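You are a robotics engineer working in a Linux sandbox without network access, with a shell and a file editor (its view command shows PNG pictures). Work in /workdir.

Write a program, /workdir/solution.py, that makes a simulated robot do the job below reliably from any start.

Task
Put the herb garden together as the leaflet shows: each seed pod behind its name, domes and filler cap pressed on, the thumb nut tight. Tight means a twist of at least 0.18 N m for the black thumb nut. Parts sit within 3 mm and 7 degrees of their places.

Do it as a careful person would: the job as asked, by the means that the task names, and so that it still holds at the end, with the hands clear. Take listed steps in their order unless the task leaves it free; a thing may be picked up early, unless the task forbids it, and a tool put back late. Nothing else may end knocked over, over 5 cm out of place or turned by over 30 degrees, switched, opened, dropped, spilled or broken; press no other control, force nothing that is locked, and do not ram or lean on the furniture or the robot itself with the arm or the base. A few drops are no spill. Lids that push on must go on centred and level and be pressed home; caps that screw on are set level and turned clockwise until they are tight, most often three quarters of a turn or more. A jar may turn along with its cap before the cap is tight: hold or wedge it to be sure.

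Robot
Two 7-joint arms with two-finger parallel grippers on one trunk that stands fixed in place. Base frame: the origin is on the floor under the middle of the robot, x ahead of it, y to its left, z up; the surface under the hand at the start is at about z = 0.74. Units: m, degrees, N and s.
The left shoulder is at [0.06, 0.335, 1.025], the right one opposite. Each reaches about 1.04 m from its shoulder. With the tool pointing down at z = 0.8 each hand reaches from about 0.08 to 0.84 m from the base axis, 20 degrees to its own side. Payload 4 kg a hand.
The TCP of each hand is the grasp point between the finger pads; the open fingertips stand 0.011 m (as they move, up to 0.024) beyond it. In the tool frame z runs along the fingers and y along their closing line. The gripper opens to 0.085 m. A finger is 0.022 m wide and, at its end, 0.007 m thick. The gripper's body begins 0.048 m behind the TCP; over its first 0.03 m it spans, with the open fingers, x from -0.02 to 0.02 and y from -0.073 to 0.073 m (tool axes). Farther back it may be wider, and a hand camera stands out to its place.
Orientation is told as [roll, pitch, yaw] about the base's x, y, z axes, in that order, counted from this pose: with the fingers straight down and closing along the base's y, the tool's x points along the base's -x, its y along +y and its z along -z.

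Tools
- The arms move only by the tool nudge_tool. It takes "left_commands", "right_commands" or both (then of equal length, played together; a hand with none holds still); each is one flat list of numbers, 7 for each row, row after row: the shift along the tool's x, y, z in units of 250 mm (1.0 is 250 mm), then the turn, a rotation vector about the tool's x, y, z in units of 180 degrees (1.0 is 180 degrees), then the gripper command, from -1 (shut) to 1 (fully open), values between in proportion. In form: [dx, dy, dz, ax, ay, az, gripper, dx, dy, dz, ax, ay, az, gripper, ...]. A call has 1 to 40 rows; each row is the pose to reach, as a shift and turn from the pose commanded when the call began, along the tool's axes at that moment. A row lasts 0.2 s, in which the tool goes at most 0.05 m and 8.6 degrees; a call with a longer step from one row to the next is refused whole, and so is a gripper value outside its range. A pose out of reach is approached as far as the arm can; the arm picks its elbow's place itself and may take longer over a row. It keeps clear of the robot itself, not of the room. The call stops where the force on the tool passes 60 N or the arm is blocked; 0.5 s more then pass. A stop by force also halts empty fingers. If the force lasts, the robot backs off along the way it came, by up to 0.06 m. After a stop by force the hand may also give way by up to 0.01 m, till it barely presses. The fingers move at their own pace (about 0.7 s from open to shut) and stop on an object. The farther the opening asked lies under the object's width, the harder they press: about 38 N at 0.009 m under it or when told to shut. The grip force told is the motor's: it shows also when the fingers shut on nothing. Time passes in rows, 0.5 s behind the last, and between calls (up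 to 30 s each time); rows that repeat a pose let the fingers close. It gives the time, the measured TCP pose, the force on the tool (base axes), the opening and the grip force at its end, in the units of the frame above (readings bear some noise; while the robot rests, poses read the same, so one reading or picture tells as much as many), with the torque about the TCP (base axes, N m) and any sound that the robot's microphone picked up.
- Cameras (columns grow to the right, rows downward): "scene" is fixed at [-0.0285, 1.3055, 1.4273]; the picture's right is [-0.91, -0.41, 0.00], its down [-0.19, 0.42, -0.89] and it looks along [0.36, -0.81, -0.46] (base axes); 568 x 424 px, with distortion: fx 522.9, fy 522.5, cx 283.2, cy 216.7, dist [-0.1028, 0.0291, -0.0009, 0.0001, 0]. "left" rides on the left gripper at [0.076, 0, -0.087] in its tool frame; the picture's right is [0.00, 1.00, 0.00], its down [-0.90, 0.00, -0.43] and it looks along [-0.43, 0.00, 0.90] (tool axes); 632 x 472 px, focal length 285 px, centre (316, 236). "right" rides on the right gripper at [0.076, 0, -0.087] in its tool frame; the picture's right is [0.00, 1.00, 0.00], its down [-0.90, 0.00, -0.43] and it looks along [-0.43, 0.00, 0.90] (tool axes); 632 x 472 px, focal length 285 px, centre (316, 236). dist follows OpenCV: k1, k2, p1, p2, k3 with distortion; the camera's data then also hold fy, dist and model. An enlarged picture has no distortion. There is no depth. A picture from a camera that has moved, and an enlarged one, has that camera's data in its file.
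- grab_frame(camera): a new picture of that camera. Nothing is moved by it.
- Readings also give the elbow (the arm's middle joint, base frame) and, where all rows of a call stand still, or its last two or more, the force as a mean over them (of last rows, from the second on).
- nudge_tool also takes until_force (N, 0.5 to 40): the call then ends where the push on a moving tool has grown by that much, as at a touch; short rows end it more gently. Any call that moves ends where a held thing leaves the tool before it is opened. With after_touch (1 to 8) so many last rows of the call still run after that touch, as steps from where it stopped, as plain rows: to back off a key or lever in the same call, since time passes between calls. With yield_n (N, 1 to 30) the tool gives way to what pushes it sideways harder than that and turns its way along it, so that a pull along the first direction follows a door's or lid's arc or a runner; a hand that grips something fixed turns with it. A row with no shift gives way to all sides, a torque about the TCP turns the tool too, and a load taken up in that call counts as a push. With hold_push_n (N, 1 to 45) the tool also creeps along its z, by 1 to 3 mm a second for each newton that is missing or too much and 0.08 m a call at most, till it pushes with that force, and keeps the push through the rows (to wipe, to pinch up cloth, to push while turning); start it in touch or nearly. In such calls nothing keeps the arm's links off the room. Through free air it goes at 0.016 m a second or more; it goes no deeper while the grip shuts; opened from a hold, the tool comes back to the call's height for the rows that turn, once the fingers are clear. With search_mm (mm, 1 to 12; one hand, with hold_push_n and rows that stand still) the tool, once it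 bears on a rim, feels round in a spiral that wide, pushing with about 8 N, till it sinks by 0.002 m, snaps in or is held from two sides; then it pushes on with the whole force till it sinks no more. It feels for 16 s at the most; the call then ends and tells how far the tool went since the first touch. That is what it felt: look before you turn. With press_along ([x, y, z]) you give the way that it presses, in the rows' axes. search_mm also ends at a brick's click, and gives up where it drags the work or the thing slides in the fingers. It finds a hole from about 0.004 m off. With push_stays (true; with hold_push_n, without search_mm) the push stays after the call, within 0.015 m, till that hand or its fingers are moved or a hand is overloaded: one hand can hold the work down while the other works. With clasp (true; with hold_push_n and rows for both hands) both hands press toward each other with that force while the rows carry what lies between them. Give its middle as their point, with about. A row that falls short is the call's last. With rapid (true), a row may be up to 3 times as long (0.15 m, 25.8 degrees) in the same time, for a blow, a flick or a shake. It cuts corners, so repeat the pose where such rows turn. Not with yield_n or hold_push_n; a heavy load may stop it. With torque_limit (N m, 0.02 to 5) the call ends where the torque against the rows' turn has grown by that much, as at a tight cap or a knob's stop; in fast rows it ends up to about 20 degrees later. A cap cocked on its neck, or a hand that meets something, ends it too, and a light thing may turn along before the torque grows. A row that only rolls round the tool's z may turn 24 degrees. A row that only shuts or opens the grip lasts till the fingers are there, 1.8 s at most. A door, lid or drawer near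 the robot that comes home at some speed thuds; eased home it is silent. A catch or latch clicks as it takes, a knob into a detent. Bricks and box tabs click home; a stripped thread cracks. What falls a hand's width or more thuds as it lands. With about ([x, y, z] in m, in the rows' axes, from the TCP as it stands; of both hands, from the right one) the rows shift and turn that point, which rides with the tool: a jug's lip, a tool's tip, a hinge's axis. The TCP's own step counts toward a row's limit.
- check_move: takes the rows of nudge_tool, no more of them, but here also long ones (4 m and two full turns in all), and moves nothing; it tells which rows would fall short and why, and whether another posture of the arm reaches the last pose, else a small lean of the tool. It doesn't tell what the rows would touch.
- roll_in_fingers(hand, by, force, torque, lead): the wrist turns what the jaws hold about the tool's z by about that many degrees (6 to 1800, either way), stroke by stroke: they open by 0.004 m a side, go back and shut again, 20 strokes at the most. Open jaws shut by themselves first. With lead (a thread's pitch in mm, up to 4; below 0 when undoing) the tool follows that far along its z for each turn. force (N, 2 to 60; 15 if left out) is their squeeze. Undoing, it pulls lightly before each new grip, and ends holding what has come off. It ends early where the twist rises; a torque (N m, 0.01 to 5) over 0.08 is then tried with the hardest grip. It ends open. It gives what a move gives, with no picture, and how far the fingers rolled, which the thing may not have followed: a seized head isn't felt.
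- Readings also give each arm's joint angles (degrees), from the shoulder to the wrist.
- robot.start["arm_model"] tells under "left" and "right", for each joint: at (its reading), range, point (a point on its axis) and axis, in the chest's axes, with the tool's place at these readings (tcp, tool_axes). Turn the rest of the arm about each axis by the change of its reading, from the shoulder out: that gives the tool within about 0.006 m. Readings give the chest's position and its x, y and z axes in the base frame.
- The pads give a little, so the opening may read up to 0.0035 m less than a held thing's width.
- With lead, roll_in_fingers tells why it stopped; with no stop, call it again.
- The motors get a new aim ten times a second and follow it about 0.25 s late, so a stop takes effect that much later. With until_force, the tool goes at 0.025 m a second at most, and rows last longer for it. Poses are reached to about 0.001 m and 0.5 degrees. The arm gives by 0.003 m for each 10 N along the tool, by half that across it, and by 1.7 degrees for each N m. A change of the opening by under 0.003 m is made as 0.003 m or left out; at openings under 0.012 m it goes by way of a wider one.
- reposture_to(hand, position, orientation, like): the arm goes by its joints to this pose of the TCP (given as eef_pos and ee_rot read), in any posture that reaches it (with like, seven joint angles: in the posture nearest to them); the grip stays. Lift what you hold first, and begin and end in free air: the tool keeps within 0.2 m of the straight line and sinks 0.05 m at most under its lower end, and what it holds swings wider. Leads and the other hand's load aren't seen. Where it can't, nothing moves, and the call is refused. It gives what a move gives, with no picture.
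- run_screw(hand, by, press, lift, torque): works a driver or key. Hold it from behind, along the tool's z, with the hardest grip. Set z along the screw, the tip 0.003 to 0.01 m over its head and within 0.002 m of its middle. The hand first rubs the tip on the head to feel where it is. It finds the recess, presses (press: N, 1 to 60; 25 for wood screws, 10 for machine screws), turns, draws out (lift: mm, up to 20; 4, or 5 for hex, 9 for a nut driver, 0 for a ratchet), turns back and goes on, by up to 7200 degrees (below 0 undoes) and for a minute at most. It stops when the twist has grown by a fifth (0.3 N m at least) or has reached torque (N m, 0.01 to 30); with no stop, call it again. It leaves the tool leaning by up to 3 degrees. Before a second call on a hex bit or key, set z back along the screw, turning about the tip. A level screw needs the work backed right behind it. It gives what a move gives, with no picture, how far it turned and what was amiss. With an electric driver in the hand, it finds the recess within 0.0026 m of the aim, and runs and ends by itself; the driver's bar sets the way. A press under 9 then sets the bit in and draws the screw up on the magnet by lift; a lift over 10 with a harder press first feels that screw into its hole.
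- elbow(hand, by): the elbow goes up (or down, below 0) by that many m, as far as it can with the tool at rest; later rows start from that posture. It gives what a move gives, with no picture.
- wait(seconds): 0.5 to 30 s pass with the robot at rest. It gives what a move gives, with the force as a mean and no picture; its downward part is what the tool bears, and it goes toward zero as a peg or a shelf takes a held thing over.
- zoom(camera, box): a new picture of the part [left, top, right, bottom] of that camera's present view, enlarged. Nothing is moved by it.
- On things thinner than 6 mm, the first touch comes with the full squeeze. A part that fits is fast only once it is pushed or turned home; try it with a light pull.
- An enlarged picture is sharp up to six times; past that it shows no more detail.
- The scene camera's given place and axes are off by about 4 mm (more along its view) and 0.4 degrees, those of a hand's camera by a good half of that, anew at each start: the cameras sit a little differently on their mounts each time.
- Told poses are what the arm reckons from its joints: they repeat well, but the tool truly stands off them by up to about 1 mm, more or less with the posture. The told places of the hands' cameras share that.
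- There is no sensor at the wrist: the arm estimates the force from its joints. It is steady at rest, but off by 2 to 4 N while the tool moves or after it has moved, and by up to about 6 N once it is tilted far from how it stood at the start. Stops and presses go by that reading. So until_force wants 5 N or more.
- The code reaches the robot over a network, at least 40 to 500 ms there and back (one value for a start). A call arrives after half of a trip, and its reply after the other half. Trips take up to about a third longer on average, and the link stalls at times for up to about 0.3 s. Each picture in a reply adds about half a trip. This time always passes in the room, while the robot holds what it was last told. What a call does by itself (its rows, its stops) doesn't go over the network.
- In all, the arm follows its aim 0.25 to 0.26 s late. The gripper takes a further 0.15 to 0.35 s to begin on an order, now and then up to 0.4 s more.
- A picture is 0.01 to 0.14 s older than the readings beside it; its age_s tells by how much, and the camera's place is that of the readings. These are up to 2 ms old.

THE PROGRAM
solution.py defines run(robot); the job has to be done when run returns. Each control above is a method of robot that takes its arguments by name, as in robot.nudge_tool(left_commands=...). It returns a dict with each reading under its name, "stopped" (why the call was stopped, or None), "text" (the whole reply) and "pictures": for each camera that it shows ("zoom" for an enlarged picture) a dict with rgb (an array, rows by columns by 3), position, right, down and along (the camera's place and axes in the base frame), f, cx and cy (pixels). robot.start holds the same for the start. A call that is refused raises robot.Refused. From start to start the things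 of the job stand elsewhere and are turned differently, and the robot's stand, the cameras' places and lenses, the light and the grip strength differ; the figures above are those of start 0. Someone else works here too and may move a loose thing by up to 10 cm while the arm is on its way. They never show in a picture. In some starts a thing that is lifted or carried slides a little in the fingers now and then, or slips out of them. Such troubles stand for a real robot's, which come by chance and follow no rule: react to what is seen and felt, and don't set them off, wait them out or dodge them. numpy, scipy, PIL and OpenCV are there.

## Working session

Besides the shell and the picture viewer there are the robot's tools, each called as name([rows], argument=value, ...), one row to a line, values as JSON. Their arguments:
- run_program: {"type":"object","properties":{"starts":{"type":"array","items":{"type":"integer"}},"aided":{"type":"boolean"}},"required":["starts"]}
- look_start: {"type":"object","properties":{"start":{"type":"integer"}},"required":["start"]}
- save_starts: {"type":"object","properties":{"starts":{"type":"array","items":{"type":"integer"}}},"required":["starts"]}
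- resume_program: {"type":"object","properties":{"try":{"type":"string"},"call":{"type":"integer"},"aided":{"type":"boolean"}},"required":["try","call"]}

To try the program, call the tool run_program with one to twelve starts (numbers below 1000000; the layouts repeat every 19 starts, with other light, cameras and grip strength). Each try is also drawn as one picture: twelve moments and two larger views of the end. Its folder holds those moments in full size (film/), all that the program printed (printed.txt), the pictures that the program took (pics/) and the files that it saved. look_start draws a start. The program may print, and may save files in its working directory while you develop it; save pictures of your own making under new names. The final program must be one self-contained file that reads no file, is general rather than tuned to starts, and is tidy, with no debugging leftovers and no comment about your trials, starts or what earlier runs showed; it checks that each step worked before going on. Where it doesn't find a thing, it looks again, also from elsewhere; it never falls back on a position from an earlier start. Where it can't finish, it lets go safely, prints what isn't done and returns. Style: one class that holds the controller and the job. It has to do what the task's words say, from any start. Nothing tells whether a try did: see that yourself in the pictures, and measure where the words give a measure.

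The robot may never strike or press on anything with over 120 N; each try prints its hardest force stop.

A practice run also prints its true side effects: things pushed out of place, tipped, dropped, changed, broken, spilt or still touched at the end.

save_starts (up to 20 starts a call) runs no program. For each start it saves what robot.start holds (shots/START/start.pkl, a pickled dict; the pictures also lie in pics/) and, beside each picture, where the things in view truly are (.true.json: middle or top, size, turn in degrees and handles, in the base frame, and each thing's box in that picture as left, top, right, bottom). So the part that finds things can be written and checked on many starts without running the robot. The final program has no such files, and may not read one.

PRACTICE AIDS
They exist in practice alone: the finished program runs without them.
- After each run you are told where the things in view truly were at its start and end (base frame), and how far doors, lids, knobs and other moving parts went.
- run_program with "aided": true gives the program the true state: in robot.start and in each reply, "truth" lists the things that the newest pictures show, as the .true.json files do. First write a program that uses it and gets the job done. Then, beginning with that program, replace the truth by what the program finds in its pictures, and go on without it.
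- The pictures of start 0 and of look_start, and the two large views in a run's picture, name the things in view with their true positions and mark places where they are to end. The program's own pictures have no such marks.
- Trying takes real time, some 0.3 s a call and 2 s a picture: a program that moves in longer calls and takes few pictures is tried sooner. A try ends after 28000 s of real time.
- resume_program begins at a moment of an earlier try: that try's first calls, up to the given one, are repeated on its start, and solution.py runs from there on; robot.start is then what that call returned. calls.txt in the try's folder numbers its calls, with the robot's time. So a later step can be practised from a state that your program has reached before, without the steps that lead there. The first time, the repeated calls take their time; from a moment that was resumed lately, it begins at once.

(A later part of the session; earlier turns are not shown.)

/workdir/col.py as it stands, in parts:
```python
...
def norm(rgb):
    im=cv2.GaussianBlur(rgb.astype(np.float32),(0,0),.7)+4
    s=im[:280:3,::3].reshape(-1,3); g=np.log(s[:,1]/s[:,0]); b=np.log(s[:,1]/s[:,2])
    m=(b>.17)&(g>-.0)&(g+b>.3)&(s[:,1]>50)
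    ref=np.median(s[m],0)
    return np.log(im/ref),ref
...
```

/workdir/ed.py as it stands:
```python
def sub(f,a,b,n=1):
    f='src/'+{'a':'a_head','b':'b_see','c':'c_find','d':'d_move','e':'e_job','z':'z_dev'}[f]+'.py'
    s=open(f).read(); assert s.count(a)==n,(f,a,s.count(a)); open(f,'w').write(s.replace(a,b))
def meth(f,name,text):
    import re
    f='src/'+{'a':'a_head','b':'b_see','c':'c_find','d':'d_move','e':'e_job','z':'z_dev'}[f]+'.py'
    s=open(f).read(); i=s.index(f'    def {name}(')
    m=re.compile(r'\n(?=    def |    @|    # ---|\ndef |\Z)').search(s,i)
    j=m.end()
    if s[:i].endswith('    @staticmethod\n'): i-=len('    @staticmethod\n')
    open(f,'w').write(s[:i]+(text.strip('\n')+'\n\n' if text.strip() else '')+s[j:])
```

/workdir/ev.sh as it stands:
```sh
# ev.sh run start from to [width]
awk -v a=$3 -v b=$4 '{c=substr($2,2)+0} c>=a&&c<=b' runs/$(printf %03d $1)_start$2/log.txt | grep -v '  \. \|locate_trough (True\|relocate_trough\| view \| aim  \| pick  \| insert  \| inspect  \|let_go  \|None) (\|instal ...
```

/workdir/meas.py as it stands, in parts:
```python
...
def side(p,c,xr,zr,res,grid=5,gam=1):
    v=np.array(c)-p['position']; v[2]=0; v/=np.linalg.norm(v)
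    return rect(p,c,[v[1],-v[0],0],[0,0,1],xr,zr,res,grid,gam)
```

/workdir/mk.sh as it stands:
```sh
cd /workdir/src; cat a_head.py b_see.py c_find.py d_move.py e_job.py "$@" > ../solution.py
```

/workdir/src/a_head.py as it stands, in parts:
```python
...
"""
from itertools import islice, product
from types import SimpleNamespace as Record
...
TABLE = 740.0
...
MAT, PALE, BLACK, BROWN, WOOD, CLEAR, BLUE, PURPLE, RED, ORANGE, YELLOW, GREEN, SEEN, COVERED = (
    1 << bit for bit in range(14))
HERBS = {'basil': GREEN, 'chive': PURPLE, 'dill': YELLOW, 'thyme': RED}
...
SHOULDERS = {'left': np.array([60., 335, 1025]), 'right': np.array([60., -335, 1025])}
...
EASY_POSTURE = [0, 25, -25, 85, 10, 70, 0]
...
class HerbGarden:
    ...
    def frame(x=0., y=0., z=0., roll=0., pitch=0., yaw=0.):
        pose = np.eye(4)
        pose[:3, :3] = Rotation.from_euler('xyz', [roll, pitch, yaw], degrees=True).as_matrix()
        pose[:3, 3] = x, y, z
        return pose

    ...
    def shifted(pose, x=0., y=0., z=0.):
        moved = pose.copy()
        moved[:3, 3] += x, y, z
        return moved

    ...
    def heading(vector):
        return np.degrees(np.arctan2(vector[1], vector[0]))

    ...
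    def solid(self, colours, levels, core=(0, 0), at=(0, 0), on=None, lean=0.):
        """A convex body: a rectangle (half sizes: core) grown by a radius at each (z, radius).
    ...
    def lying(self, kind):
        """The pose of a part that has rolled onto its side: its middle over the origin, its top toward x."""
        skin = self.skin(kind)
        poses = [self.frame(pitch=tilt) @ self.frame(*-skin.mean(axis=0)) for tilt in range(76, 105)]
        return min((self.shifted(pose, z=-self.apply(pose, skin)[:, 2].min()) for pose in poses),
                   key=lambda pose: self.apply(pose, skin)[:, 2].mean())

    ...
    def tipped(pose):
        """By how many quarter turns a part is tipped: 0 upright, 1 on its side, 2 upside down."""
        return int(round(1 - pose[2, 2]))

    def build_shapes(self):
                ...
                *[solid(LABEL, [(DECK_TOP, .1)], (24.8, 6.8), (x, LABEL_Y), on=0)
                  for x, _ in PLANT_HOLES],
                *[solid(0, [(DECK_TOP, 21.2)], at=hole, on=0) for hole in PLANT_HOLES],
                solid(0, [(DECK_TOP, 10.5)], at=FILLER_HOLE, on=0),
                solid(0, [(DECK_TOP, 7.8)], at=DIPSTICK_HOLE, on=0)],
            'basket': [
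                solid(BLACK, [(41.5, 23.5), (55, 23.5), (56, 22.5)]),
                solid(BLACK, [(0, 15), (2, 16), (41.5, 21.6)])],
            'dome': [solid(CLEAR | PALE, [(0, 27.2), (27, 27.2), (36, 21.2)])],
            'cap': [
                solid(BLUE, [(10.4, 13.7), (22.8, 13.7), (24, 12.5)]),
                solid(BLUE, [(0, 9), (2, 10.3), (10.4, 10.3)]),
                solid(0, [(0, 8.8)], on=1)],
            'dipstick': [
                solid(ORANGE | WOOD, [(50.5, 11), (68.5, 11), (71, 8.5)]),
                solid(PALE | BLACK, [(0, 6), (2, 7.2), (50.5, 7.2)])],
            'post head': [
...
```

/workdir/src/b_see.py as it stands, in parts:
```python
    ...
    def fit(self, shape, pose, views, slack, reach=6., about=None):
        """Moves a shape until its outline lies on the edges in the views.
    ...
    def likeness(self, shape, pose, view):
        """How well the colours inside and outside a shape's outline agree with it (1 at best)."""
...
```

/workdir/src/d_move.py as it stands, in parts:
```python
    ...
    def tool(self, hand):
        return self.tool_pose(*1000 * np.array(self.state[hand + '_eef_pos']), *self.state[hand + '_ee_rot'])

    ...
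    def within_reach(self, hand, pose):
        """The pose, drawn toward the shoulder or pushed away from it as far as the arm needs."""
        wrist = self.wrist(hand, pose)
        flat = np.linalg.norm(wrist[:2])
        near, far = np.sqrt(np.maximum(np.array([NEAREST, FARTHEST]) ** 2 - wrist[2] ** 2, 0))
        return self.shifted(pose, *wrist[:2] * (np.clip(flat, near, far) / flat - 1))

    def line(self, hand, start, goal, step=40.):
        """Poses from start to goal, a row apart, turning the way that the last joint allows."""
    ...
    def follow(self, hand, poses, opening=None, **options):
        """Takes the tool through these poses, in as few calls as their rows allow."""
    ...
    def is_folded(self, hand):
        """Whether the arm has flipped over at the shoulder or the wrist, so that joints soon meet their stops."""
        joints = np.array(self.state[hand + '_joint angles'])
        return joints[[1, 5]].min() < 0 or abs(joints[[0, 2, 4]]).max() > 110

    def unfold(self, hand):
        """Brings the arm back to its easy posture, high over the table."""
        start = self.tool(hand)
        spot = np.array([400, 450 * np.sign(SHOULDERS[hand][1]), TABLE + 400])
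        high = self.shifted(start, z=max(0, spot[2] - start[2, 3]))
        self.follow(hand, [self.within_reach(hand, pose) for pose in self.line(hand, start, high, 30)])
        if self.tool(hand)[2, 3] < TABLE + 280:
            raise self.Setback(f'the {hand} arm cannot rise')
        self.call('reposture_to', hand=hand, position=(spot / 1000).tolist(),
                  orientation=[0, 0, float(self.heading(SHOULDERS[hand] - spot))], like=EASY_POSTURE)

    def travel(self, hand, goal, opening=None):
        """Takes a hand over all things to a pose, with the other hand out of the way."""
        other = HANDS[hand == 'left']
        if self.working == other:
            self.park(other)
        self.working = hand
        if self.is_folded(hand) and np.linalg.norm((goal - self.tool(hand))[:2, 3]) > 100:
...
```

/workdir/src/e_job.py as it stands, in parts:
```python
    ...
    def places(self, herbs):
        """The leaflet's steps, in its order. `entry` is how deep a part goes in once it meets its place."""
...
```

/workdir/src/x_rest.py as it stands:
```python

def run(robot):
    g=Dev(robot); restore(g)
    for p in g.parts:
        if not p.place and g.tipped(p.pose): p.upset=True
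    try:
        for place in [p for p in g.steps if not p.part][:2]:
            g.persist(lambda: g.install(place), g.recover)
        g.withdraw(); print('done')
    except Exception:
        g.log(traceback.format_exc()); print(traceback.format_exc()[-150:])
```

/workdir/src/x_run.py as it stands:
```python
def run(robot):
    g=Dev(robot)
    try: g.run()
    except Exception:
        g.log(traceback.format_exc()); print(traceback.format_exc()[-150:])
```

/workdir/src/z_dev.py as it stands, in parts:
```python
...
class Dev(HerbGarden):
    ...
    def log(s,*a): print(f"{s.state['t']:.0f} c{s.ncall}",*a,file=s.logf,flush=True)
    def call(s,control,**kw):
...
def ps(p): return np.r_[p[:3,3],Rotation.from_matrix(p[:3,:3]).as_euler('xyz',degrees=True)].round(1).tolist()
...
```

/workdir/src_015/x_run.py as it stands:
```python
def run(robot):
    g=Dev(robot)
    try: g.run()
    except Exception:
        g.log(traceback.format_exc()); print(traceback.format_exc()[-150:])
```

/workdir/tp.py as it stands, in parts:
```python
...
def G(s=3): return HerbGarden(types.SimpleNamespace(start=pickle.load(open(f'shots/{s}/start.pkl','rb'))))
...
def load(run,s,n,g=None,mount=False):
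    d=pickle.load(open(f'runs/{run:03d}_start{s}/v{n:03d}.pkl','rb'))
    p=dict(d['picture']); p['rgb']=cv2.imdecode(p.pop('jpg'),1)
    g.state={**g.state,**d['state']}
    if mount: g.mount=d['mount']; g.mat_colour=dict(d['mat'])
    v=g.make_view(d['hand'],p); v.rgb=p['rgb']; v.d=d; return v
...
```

View /workdir/v/m1.png

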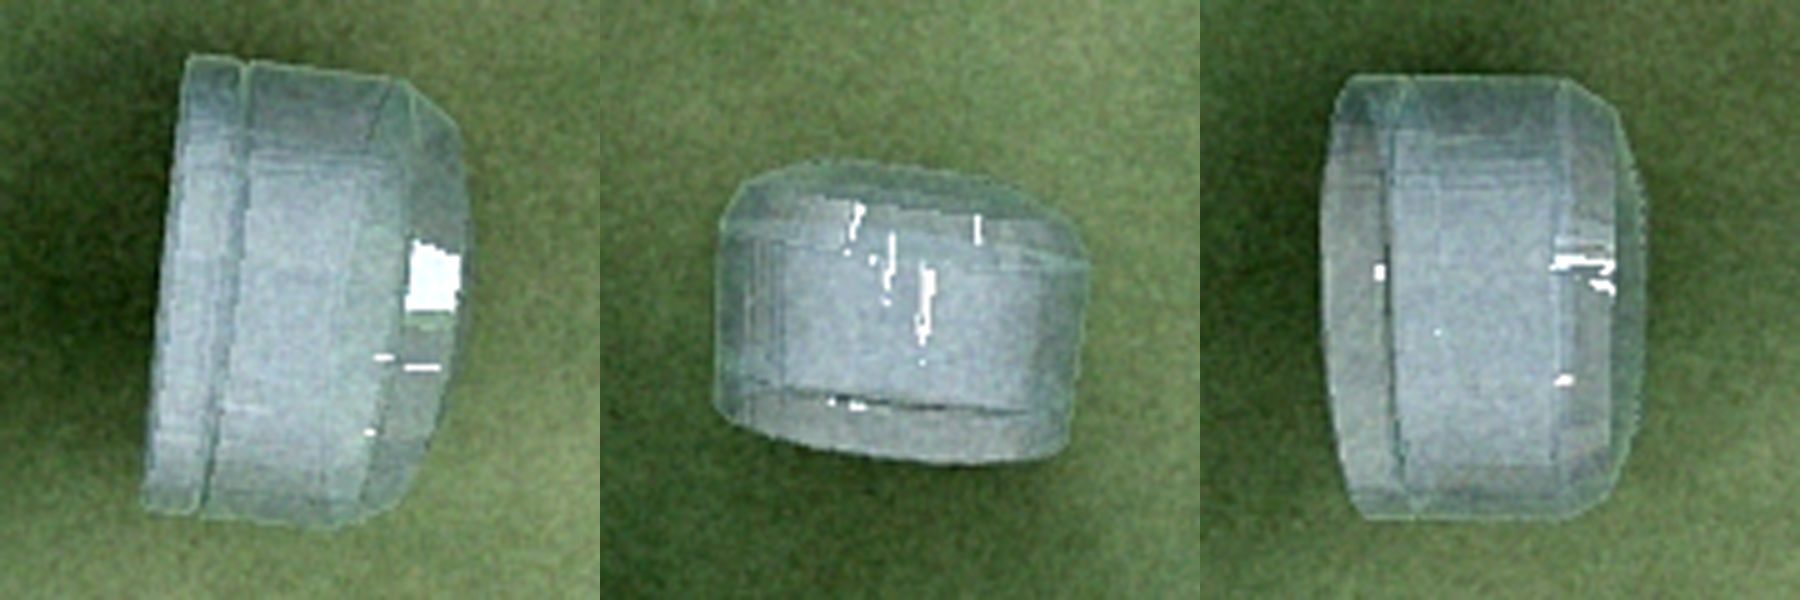

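```bash
cd /workdir; cat > t61.py <<'E'
from tp import *
import glob,re
g=G(3); g.steps=g.places(HERBS)
pose=g.frame(374,240,TABLE,yaw=-110)@g.lying('dome')
V=[load(55,1021,n,g,True) for n in (18,19,28,29,38,39)]
R=[]
for z1,z2,r2,r3 in product((25,26,27),(32,33,34),(20,21,22),(9,12)):
    lv=[(0,27.2),(z1,27.2),(z2,r2),(36,r3)]; sh=[g.solid(CLEAR|PALE,lv)]
    f=g.fit(sh,pose,V,(8,8,0,0,0,8),8); R.append((round(f.sharp,3),round(f.match,2),lv,round(float(np.mean([g.likeness(sh,f.pose,v) for v in V])),2)))
for r in sorted(R)[::-1][:5]: print(r)
old=g.shapes['dome']; new=[g.solid(CLEAR|PALE,sorted(R)[-1][2])]
S={'pick':[],'inspect':[]}
for d in sorted(glob.glob('runs/048_start*')+glob.glob('runs/053_start*')):
    run,s=map(int,re.findall(r'\d+',d)); L=open(d+'/log.txt').read().split('\n'); g.mat_tint={}
    n=None; first=True
    for l in L:
        m=re.search(r' view (\d+) (\w+) (\w+)',l)
        if m:
            n=int(m[1])
            if n<2: load(run,s,n,g,False)
        m=re.search(r"locate \('dome', True, \[.*?\], \[(.*?)\]",l)
        if m:
            p=g.frame(*eval(m[1]))
            if g.tipped(p): continue
            v=load(run,s,n,g,True); fs=[g.fit(sh,p,[v],(8,8,0,0,0,0),7) for sh in (old,new)]
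            S['pick'].append([fs[0].match,fs[1].match,g.likeness(old,fs[0].pose,v),g.likeness(new,fs[1].pose,v),np.linalg.norm((fs[0].pose-fs[1].pose)[:3,3])])
        if "is_seated ('dome', True" in l:
            v=load(run,s,n,g,True); c=[p for k,p,pl in v.d['parts'] if k=='dome' and pl]; p=min(c,key=lambda p:np.linalg.norm((p-v.tool)[:2,3]))
            fs=[g.fit(sh,p,[v],(1,1,3,0,0,0),5) for sh in (old,new)]
            S['inspect'].append([fs[0].match,fs[1].match,g.likeness(old,fs[0].pose,v),g.likeness(new,fs[1].pose,v),*[np.linalg.norm((f.pose-p)[:3,3]) for f in fs]])
for k,a in S.items(): print(k,len(a)); print(np.percentile(a,[0,10,50,90,100],axis=0).round(2))
E
time python t61.py
```

```text
(np.float64(0.432), np.float64(0.9), [(0, 27.2), (27, 27.2), (33, 22), (36, 12)], 0.7)
(np.float64(0.431), np.float64(0.88), [(0, 27.2), (27, 27.2), (33, 22), (36, 9)], 0.71)
(np.float64(0.428), np.float64(0.9), [(0, 27.2), (27, 27.2), (33, 21), (36, 12)], 0.7)
(np.float64(0.427), np.float64(0.88), [(0, 27.2), (27, 27.2), (34, 20), (36, 9)], 0.69)
(np.float64(0.427), np.float64(0.88), [(0, 27.2), (26, 27.2), (33, 22), (36, 12)], 0.7)
pick 88
[[0.76 0.76 0.6  0.6  0.  ]
 [0.84 0.85 0.73 0.77 0.  ]
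 [0.97 0.96 0.92 0.94 0.08]
 [1.   1.   0.94 0.94 0.49]
 [1.   1.   0.94 0.94 2.53]]
inspect 43
[[0.88 0.85 0.22 0.25 0.48 0.48]
 [0.91 0.88 0.27 0.27 1.17 1.3 ]
 [0.96 0.95 0.43 0.42 1.67 2.11]
 [1.   0.99 0.57 0.58 2.31 2.93]
 [1.   1.   0.71 0.74 3.22 3.67]]
real	0m11.116s
user	0m11.121s
sys	0m0.115s
```

```bash
cd /workdir; python - <<'E'
s=open('t61.py').read()
s=s.replace("        if \"is_seated","""            if S['pick'][-1][-1]>.6: print(d,n,np.round(S['pick'][-1],2),ps(fs[0].pose)[:2],ps(fs[1].pose)[:2],round(v.tool[2,3]),[x[:90] for x in L if "locate ('dome', True" in x and abs(eval(re.search(r"\\], \\[(.*?)\\]",x)[1])[0]-p[0,3])<5 and abs(eval(re.search(r"\\], \\[(.*?)\\]",x)[1])[1]-p[1,3])<5][-1][-40:])
        if \"is_seated""")
exec(s)
E
```

```text
(np.float64(0.432), np.float64(0.9), [(0, 27.2), (27, 27.2), (33, 22), (36, 12)], 0.7)
(np.float64(0.431), np.float64(0.88), [(0, 27.2), (27, 27.2), (33, 22), (36, 9)], 0.71)
(np.float64(0.428), np.float64(0.9), [(0, 27.2), (27, 27.2), (33, 21), (36, 12)], 0.7)
(np.float64(0.427), np.float64(0.88), [(0, 27.2), (27, 27.2), (34, 20), (36, 9)], 0.69)
(np.float64(0.427), np.float64(0.88), [(0, 27.2), (26, 27.2), (33, 22), (36, 12)], 0.7)
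runs/048_start1021 53 [0.94 0.92 0.73 0.91 2.19] [247.06, -463.71] [245.14, -462.66] 801 [247.1, -463.7, 740.0, 0.0, 0.0, -0.0], 
runs/048_start1021 57 [0.95 0.92 0.7  0.87 1.2 ] [374.57, -452.58] [373.55, -451.93] 802 [374.6, -452.6, 740.0, 0.0, 0.0, 0.0], '
runs/048_start1035 53 [0.98 0.95 0.74 0.88 1.7 ] [257.45, -474.92] [255.75, -474.87] 801 [257.5, -474.9, 740.0, 0.0, 0.0, -0.0], 
runs/048_start1035 57 [0.99 0.95 0.85 0.94 1.62] [351.85, -428.35] [350.26, -428.69] 802 [351.9, -428.4, 740.0, -0.0, 0.0, -0.0],
runs/048_start1063 53 [0.81 0.76 0.68 0.83 1.64] [400.89, -346.96] [399.54, -346.03] 800 400.9, -346.9, 740.0, 0.0, -0.0, -0.0], 
runs/048_start109 54 [0.96 0.96 0.94 0.94 0.7 ] [246.4, -462.8] [246.06, -462.19] 802 [246.4, -462.8, 740.0, -0.0, -0.0, 0.0],
runs/053_start1021 70 [0.84 0.95 0.69 0.9  2.53] [247.41, -463.73] [245.2, -462.51] 802 [247.4, -463.8, 740.0, 0.0, -0.0, 0.0], 
runs/053_start1021 74 [0.9  0.92 0.72 0.91 1.47] [374.66, -452.34] [373.43, -451.53] 802 [374.6, -452.3, 740.0, 0.0, 0.0, -0.0], 
pick 88
[[0.76 0.76 0.6  0.6  0.  ]
 [0.84 0.85 0.73 0.77 0.  ]
 [0.97 0.96 0.92 0.94 0.08]
 [1.   1.   0.94 0.94 0.49]
 [1.   1.   0.94 0.94 2.53]]
inspect 43
[[0.88 0.85 0.22 0.25 0.48 0.48]
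 [0.91 0.88 0.27 0.27 1.17 1.3 ]
 [0.96 0.95 0.43 0.42 1.67 2.11]
 [1.   0.99 0.57 0.58 2.31 2.93]
 [1.   1.   0.71 0.74 3.22 3.67]]
```

```bash
cd /workdir; python - <<'E'
from ed import *
sub('a',"[(0, 27.2), (27, 27.2), (36, 21.2)]","[(0, 27.2), (27, 27.2), (33, 22), (36, 12)]")
meth('d','unfold','''
    def unfold(self, hand):
        """Brings the arm back to its easy posture, high over the table: where it is or else on its own side."""
        start = self.tool(hand)
        spot = np.array([400, 450 * np.sign(SHOULDERS[hand][1]), TABLE + 400])
        high = self.shifted(start, z=max(0, spot[2] - start[2, 3]))
        self.follow(hand, [self.within_reach(hand, pose) for pose in self.line(hand, start, high, 30)])
        if self.tool(hand)[2, 3] < TABLE + 280:
            return
        for position, orientation in ((self.state[hand + '_eef_pos'], self.state[hand + '_ee_rot']),
                                      ((spot / 1000).tolist(), [0, 0, float(self.heading(SHOULDERS[hand] - spot))])):
            with suppress(self.Setback):
                self.call('reposture_to', hand=hand, position=position, orientation=orientation, like=EASY_POSTURE)
                self.log('reposture', position, self.state[hand + '_joint angles']) #DEV
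            if not self.is_folded(hand):
                return
''')
sub('a',"from itertools import","from contextlib import suppress\nfrom itertools import")
E
sh mk.sh z_dev.py x_state.py x_rest.py
```

```text
(no output)
```

resume_program(try="048_start1021", call=245)

```text
start 1021: the program ran to its end; ended at 616 s after 111 calls; force stops 0; side effects: none; picture: runs/056_start1021/film.png
truly, at the start (base frame, m): herb trough middle [0.569, -0.164, 0.776], turned -18.0 degrees; grey planter deck middle [0.264, -0.057, 0.755], turned -84.0 degrees; net basket middle [0.261, -0.615, 0.768], turned 135.0 degrees; green basil pod middle [0.446, -0.344, 0.767], turned -84.0 degrees; net basket middle [0.573, -0.642, 0.768], turned 96.0 degrees; purple chive pod middle [0.299, -0.396, 0.767], turned -89.0 degrees; net basket middle [0.311, -0.275, 0.768], turned -151.0 degrees; yellow dill pod middle [0.599, -0.363, 0.767], turned -85.0 degrees; net basket middle [0.523, -0.358, 0.768], turned 46.0 degrees; red thyme pod middle [0.247, -0.385, 0.767], turned -84.0 degrees; orange dipstick middle [0.431, 0.001, 0.775], turned 111.0 degrees; lamp post middle [0.52, 0.145, 0.836], turned -90.0 degrees; white lamp hood middle [0.51, 0.324, 0.75], turned -40.0 degrees; clear dome middle [0.247, -0.462, 0.758], turned -176.0 degrees; clear dome middle [0.374, -0.451, 0.758], turned -100.0 degrees; clear dome middle [0.454, -0.465, 0.758], turned -83.0 degrees
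truly, at the end (base frame, m): herb trough middle [0.49, -0.107, 0.776], turned -18.0 degrees; grey planter deck middle [0.484, -0.123, 0.819], turned -18.0 degrees; net basket middle [0.371, -0.094, 0.798], turned -137.0 degrees; green basil pod middle [0.371, -0.093, 0.813], turned -42.0 degrees; net basket middle [0.592, -0.167, 0.798], turned 152.0 degrees; purple chive pod middle [0.434, -0.113, 0.813], turned -64.0 degrees; net basket middle [0.433, -0.114, 0.798], turned -157.0 degrees; yellow dill pod middle [0.531, -0.146, 0.813], turned -58.0 degrees; net basket middle [0.53, -0.146, 0.798], turned 78.0 degrees; red thyme pod middle [0.593, -0.166, 0.813], turned -42.0 degrees; orange dipstick middle [0.431, 0.001, 0.775], turned 111.0 degrees; lamp post middle [0.52, 0.145, 0.836], turned -90.0 degrees; white lamp hood middle [0.51, 0.324, 0.75], turned -40.0 degrees; clear dome middle [0.371, -0.094, 0.837], turned -119.0 degrees; clear dome middle [0.433, -0.114, 0.837], turned -58.0 degrees; clear dome middle [0.53, -0.146, 0.837], turned -42.0 degrees
Trying again, as the dome slipped out of the fingers.
done
```

```bash
cd /workdir; sh ev.sh 56 1021 0 200 170
```

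```text
c6 relocate dome 2 451 -379 776 180 0 180.0 
c6 plan dome left 270 -127 70 4 1 367 260 767.1
c9 locate dome True 0.98 1 0.94 452 -377 776 180 0 180.0 
c11 locate dome True 1 1 0.9 452 -377 776 180 0 180.0 
c14 unfold RAISED the dome slipped out of the fingers
c14 aim RAISED the dome slipped out of the fingers
c18 reposture 0.4509 -0.3651 1.1403 32 48 -46 49 5 45 34.9
c18 unfold
c36 recover  dome 351 -541 776 180 0 -180.0 
c41 relocate dome 2 350 -541 776 180 0 180.0 
c41 plan dome left 270 -127 70 6 1 367 260 767.1
c44 locate dome True 0.99 1 0.94 350 -540 776 180 0 180.0 
c46 locate dome True 1 1 0.94 350 -540 776 180 0 180.0 
c51 locate_held 11 0 6 -53 0 90.1 
c54 heights 1 1.4
c60 relocate dome 1 367 260 767 109 90 0.0 
c60 plan dome left 180 45 70 9 0 360 240 740.0
c62 locate dome True 0.97 0.76 0.93 368 261 767 110 90 0.0 
c64 locate dome True 0.95 0.65 0.93 368 260 767 109 90 0.0 
c68 locate_held -9 0 23 179 -45 0.6 
c71 heights 0 0.3
c77 relocate dome 0 360 239 740 0 0 -0.0 
c77 plan dome right 165 0 70 8 
c80 locate dome True 0.94 1 0.94 360 238 740 0 0 -0.0 
c82 locate dome True 0.99 1 0.94 360 237 740 0 0 -0.0 
c86 locate_held 0 1 27 180 0 -15.0 
c89 heights 1 1.3
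c94 is_seated dome True 0.87 1.43 0.22 
c94 install dome
c94 plan cap right 270 -8 44 9 
c96 locate cap True 1 1 0.91 382 63 740 0 0 -0.0 
c98 locate cap True 1 1 0.89 382 63 740 0 0 -0.0 
c102 locate_held 2 0 37 -172 0 90.2 
c105 heights 0 0.6
c110 is_seated cap True 1 1.44 0.91 
c110 install cap
```

```bash
cd /workdir; sh mk.sh z_dev.py x_run.py; rm -rf src_057; cp -r src src_057; sh clean.sh ../v/new.py; awk 'length>120' v/new.py; wc -l v/new.py; python -m pyflakes v/new.py 2>/dev/null; df -h /workdir | tail -1
```

```text
1606 v/new.py
/dev/vda        252G  6.7G   75G   9% /
```

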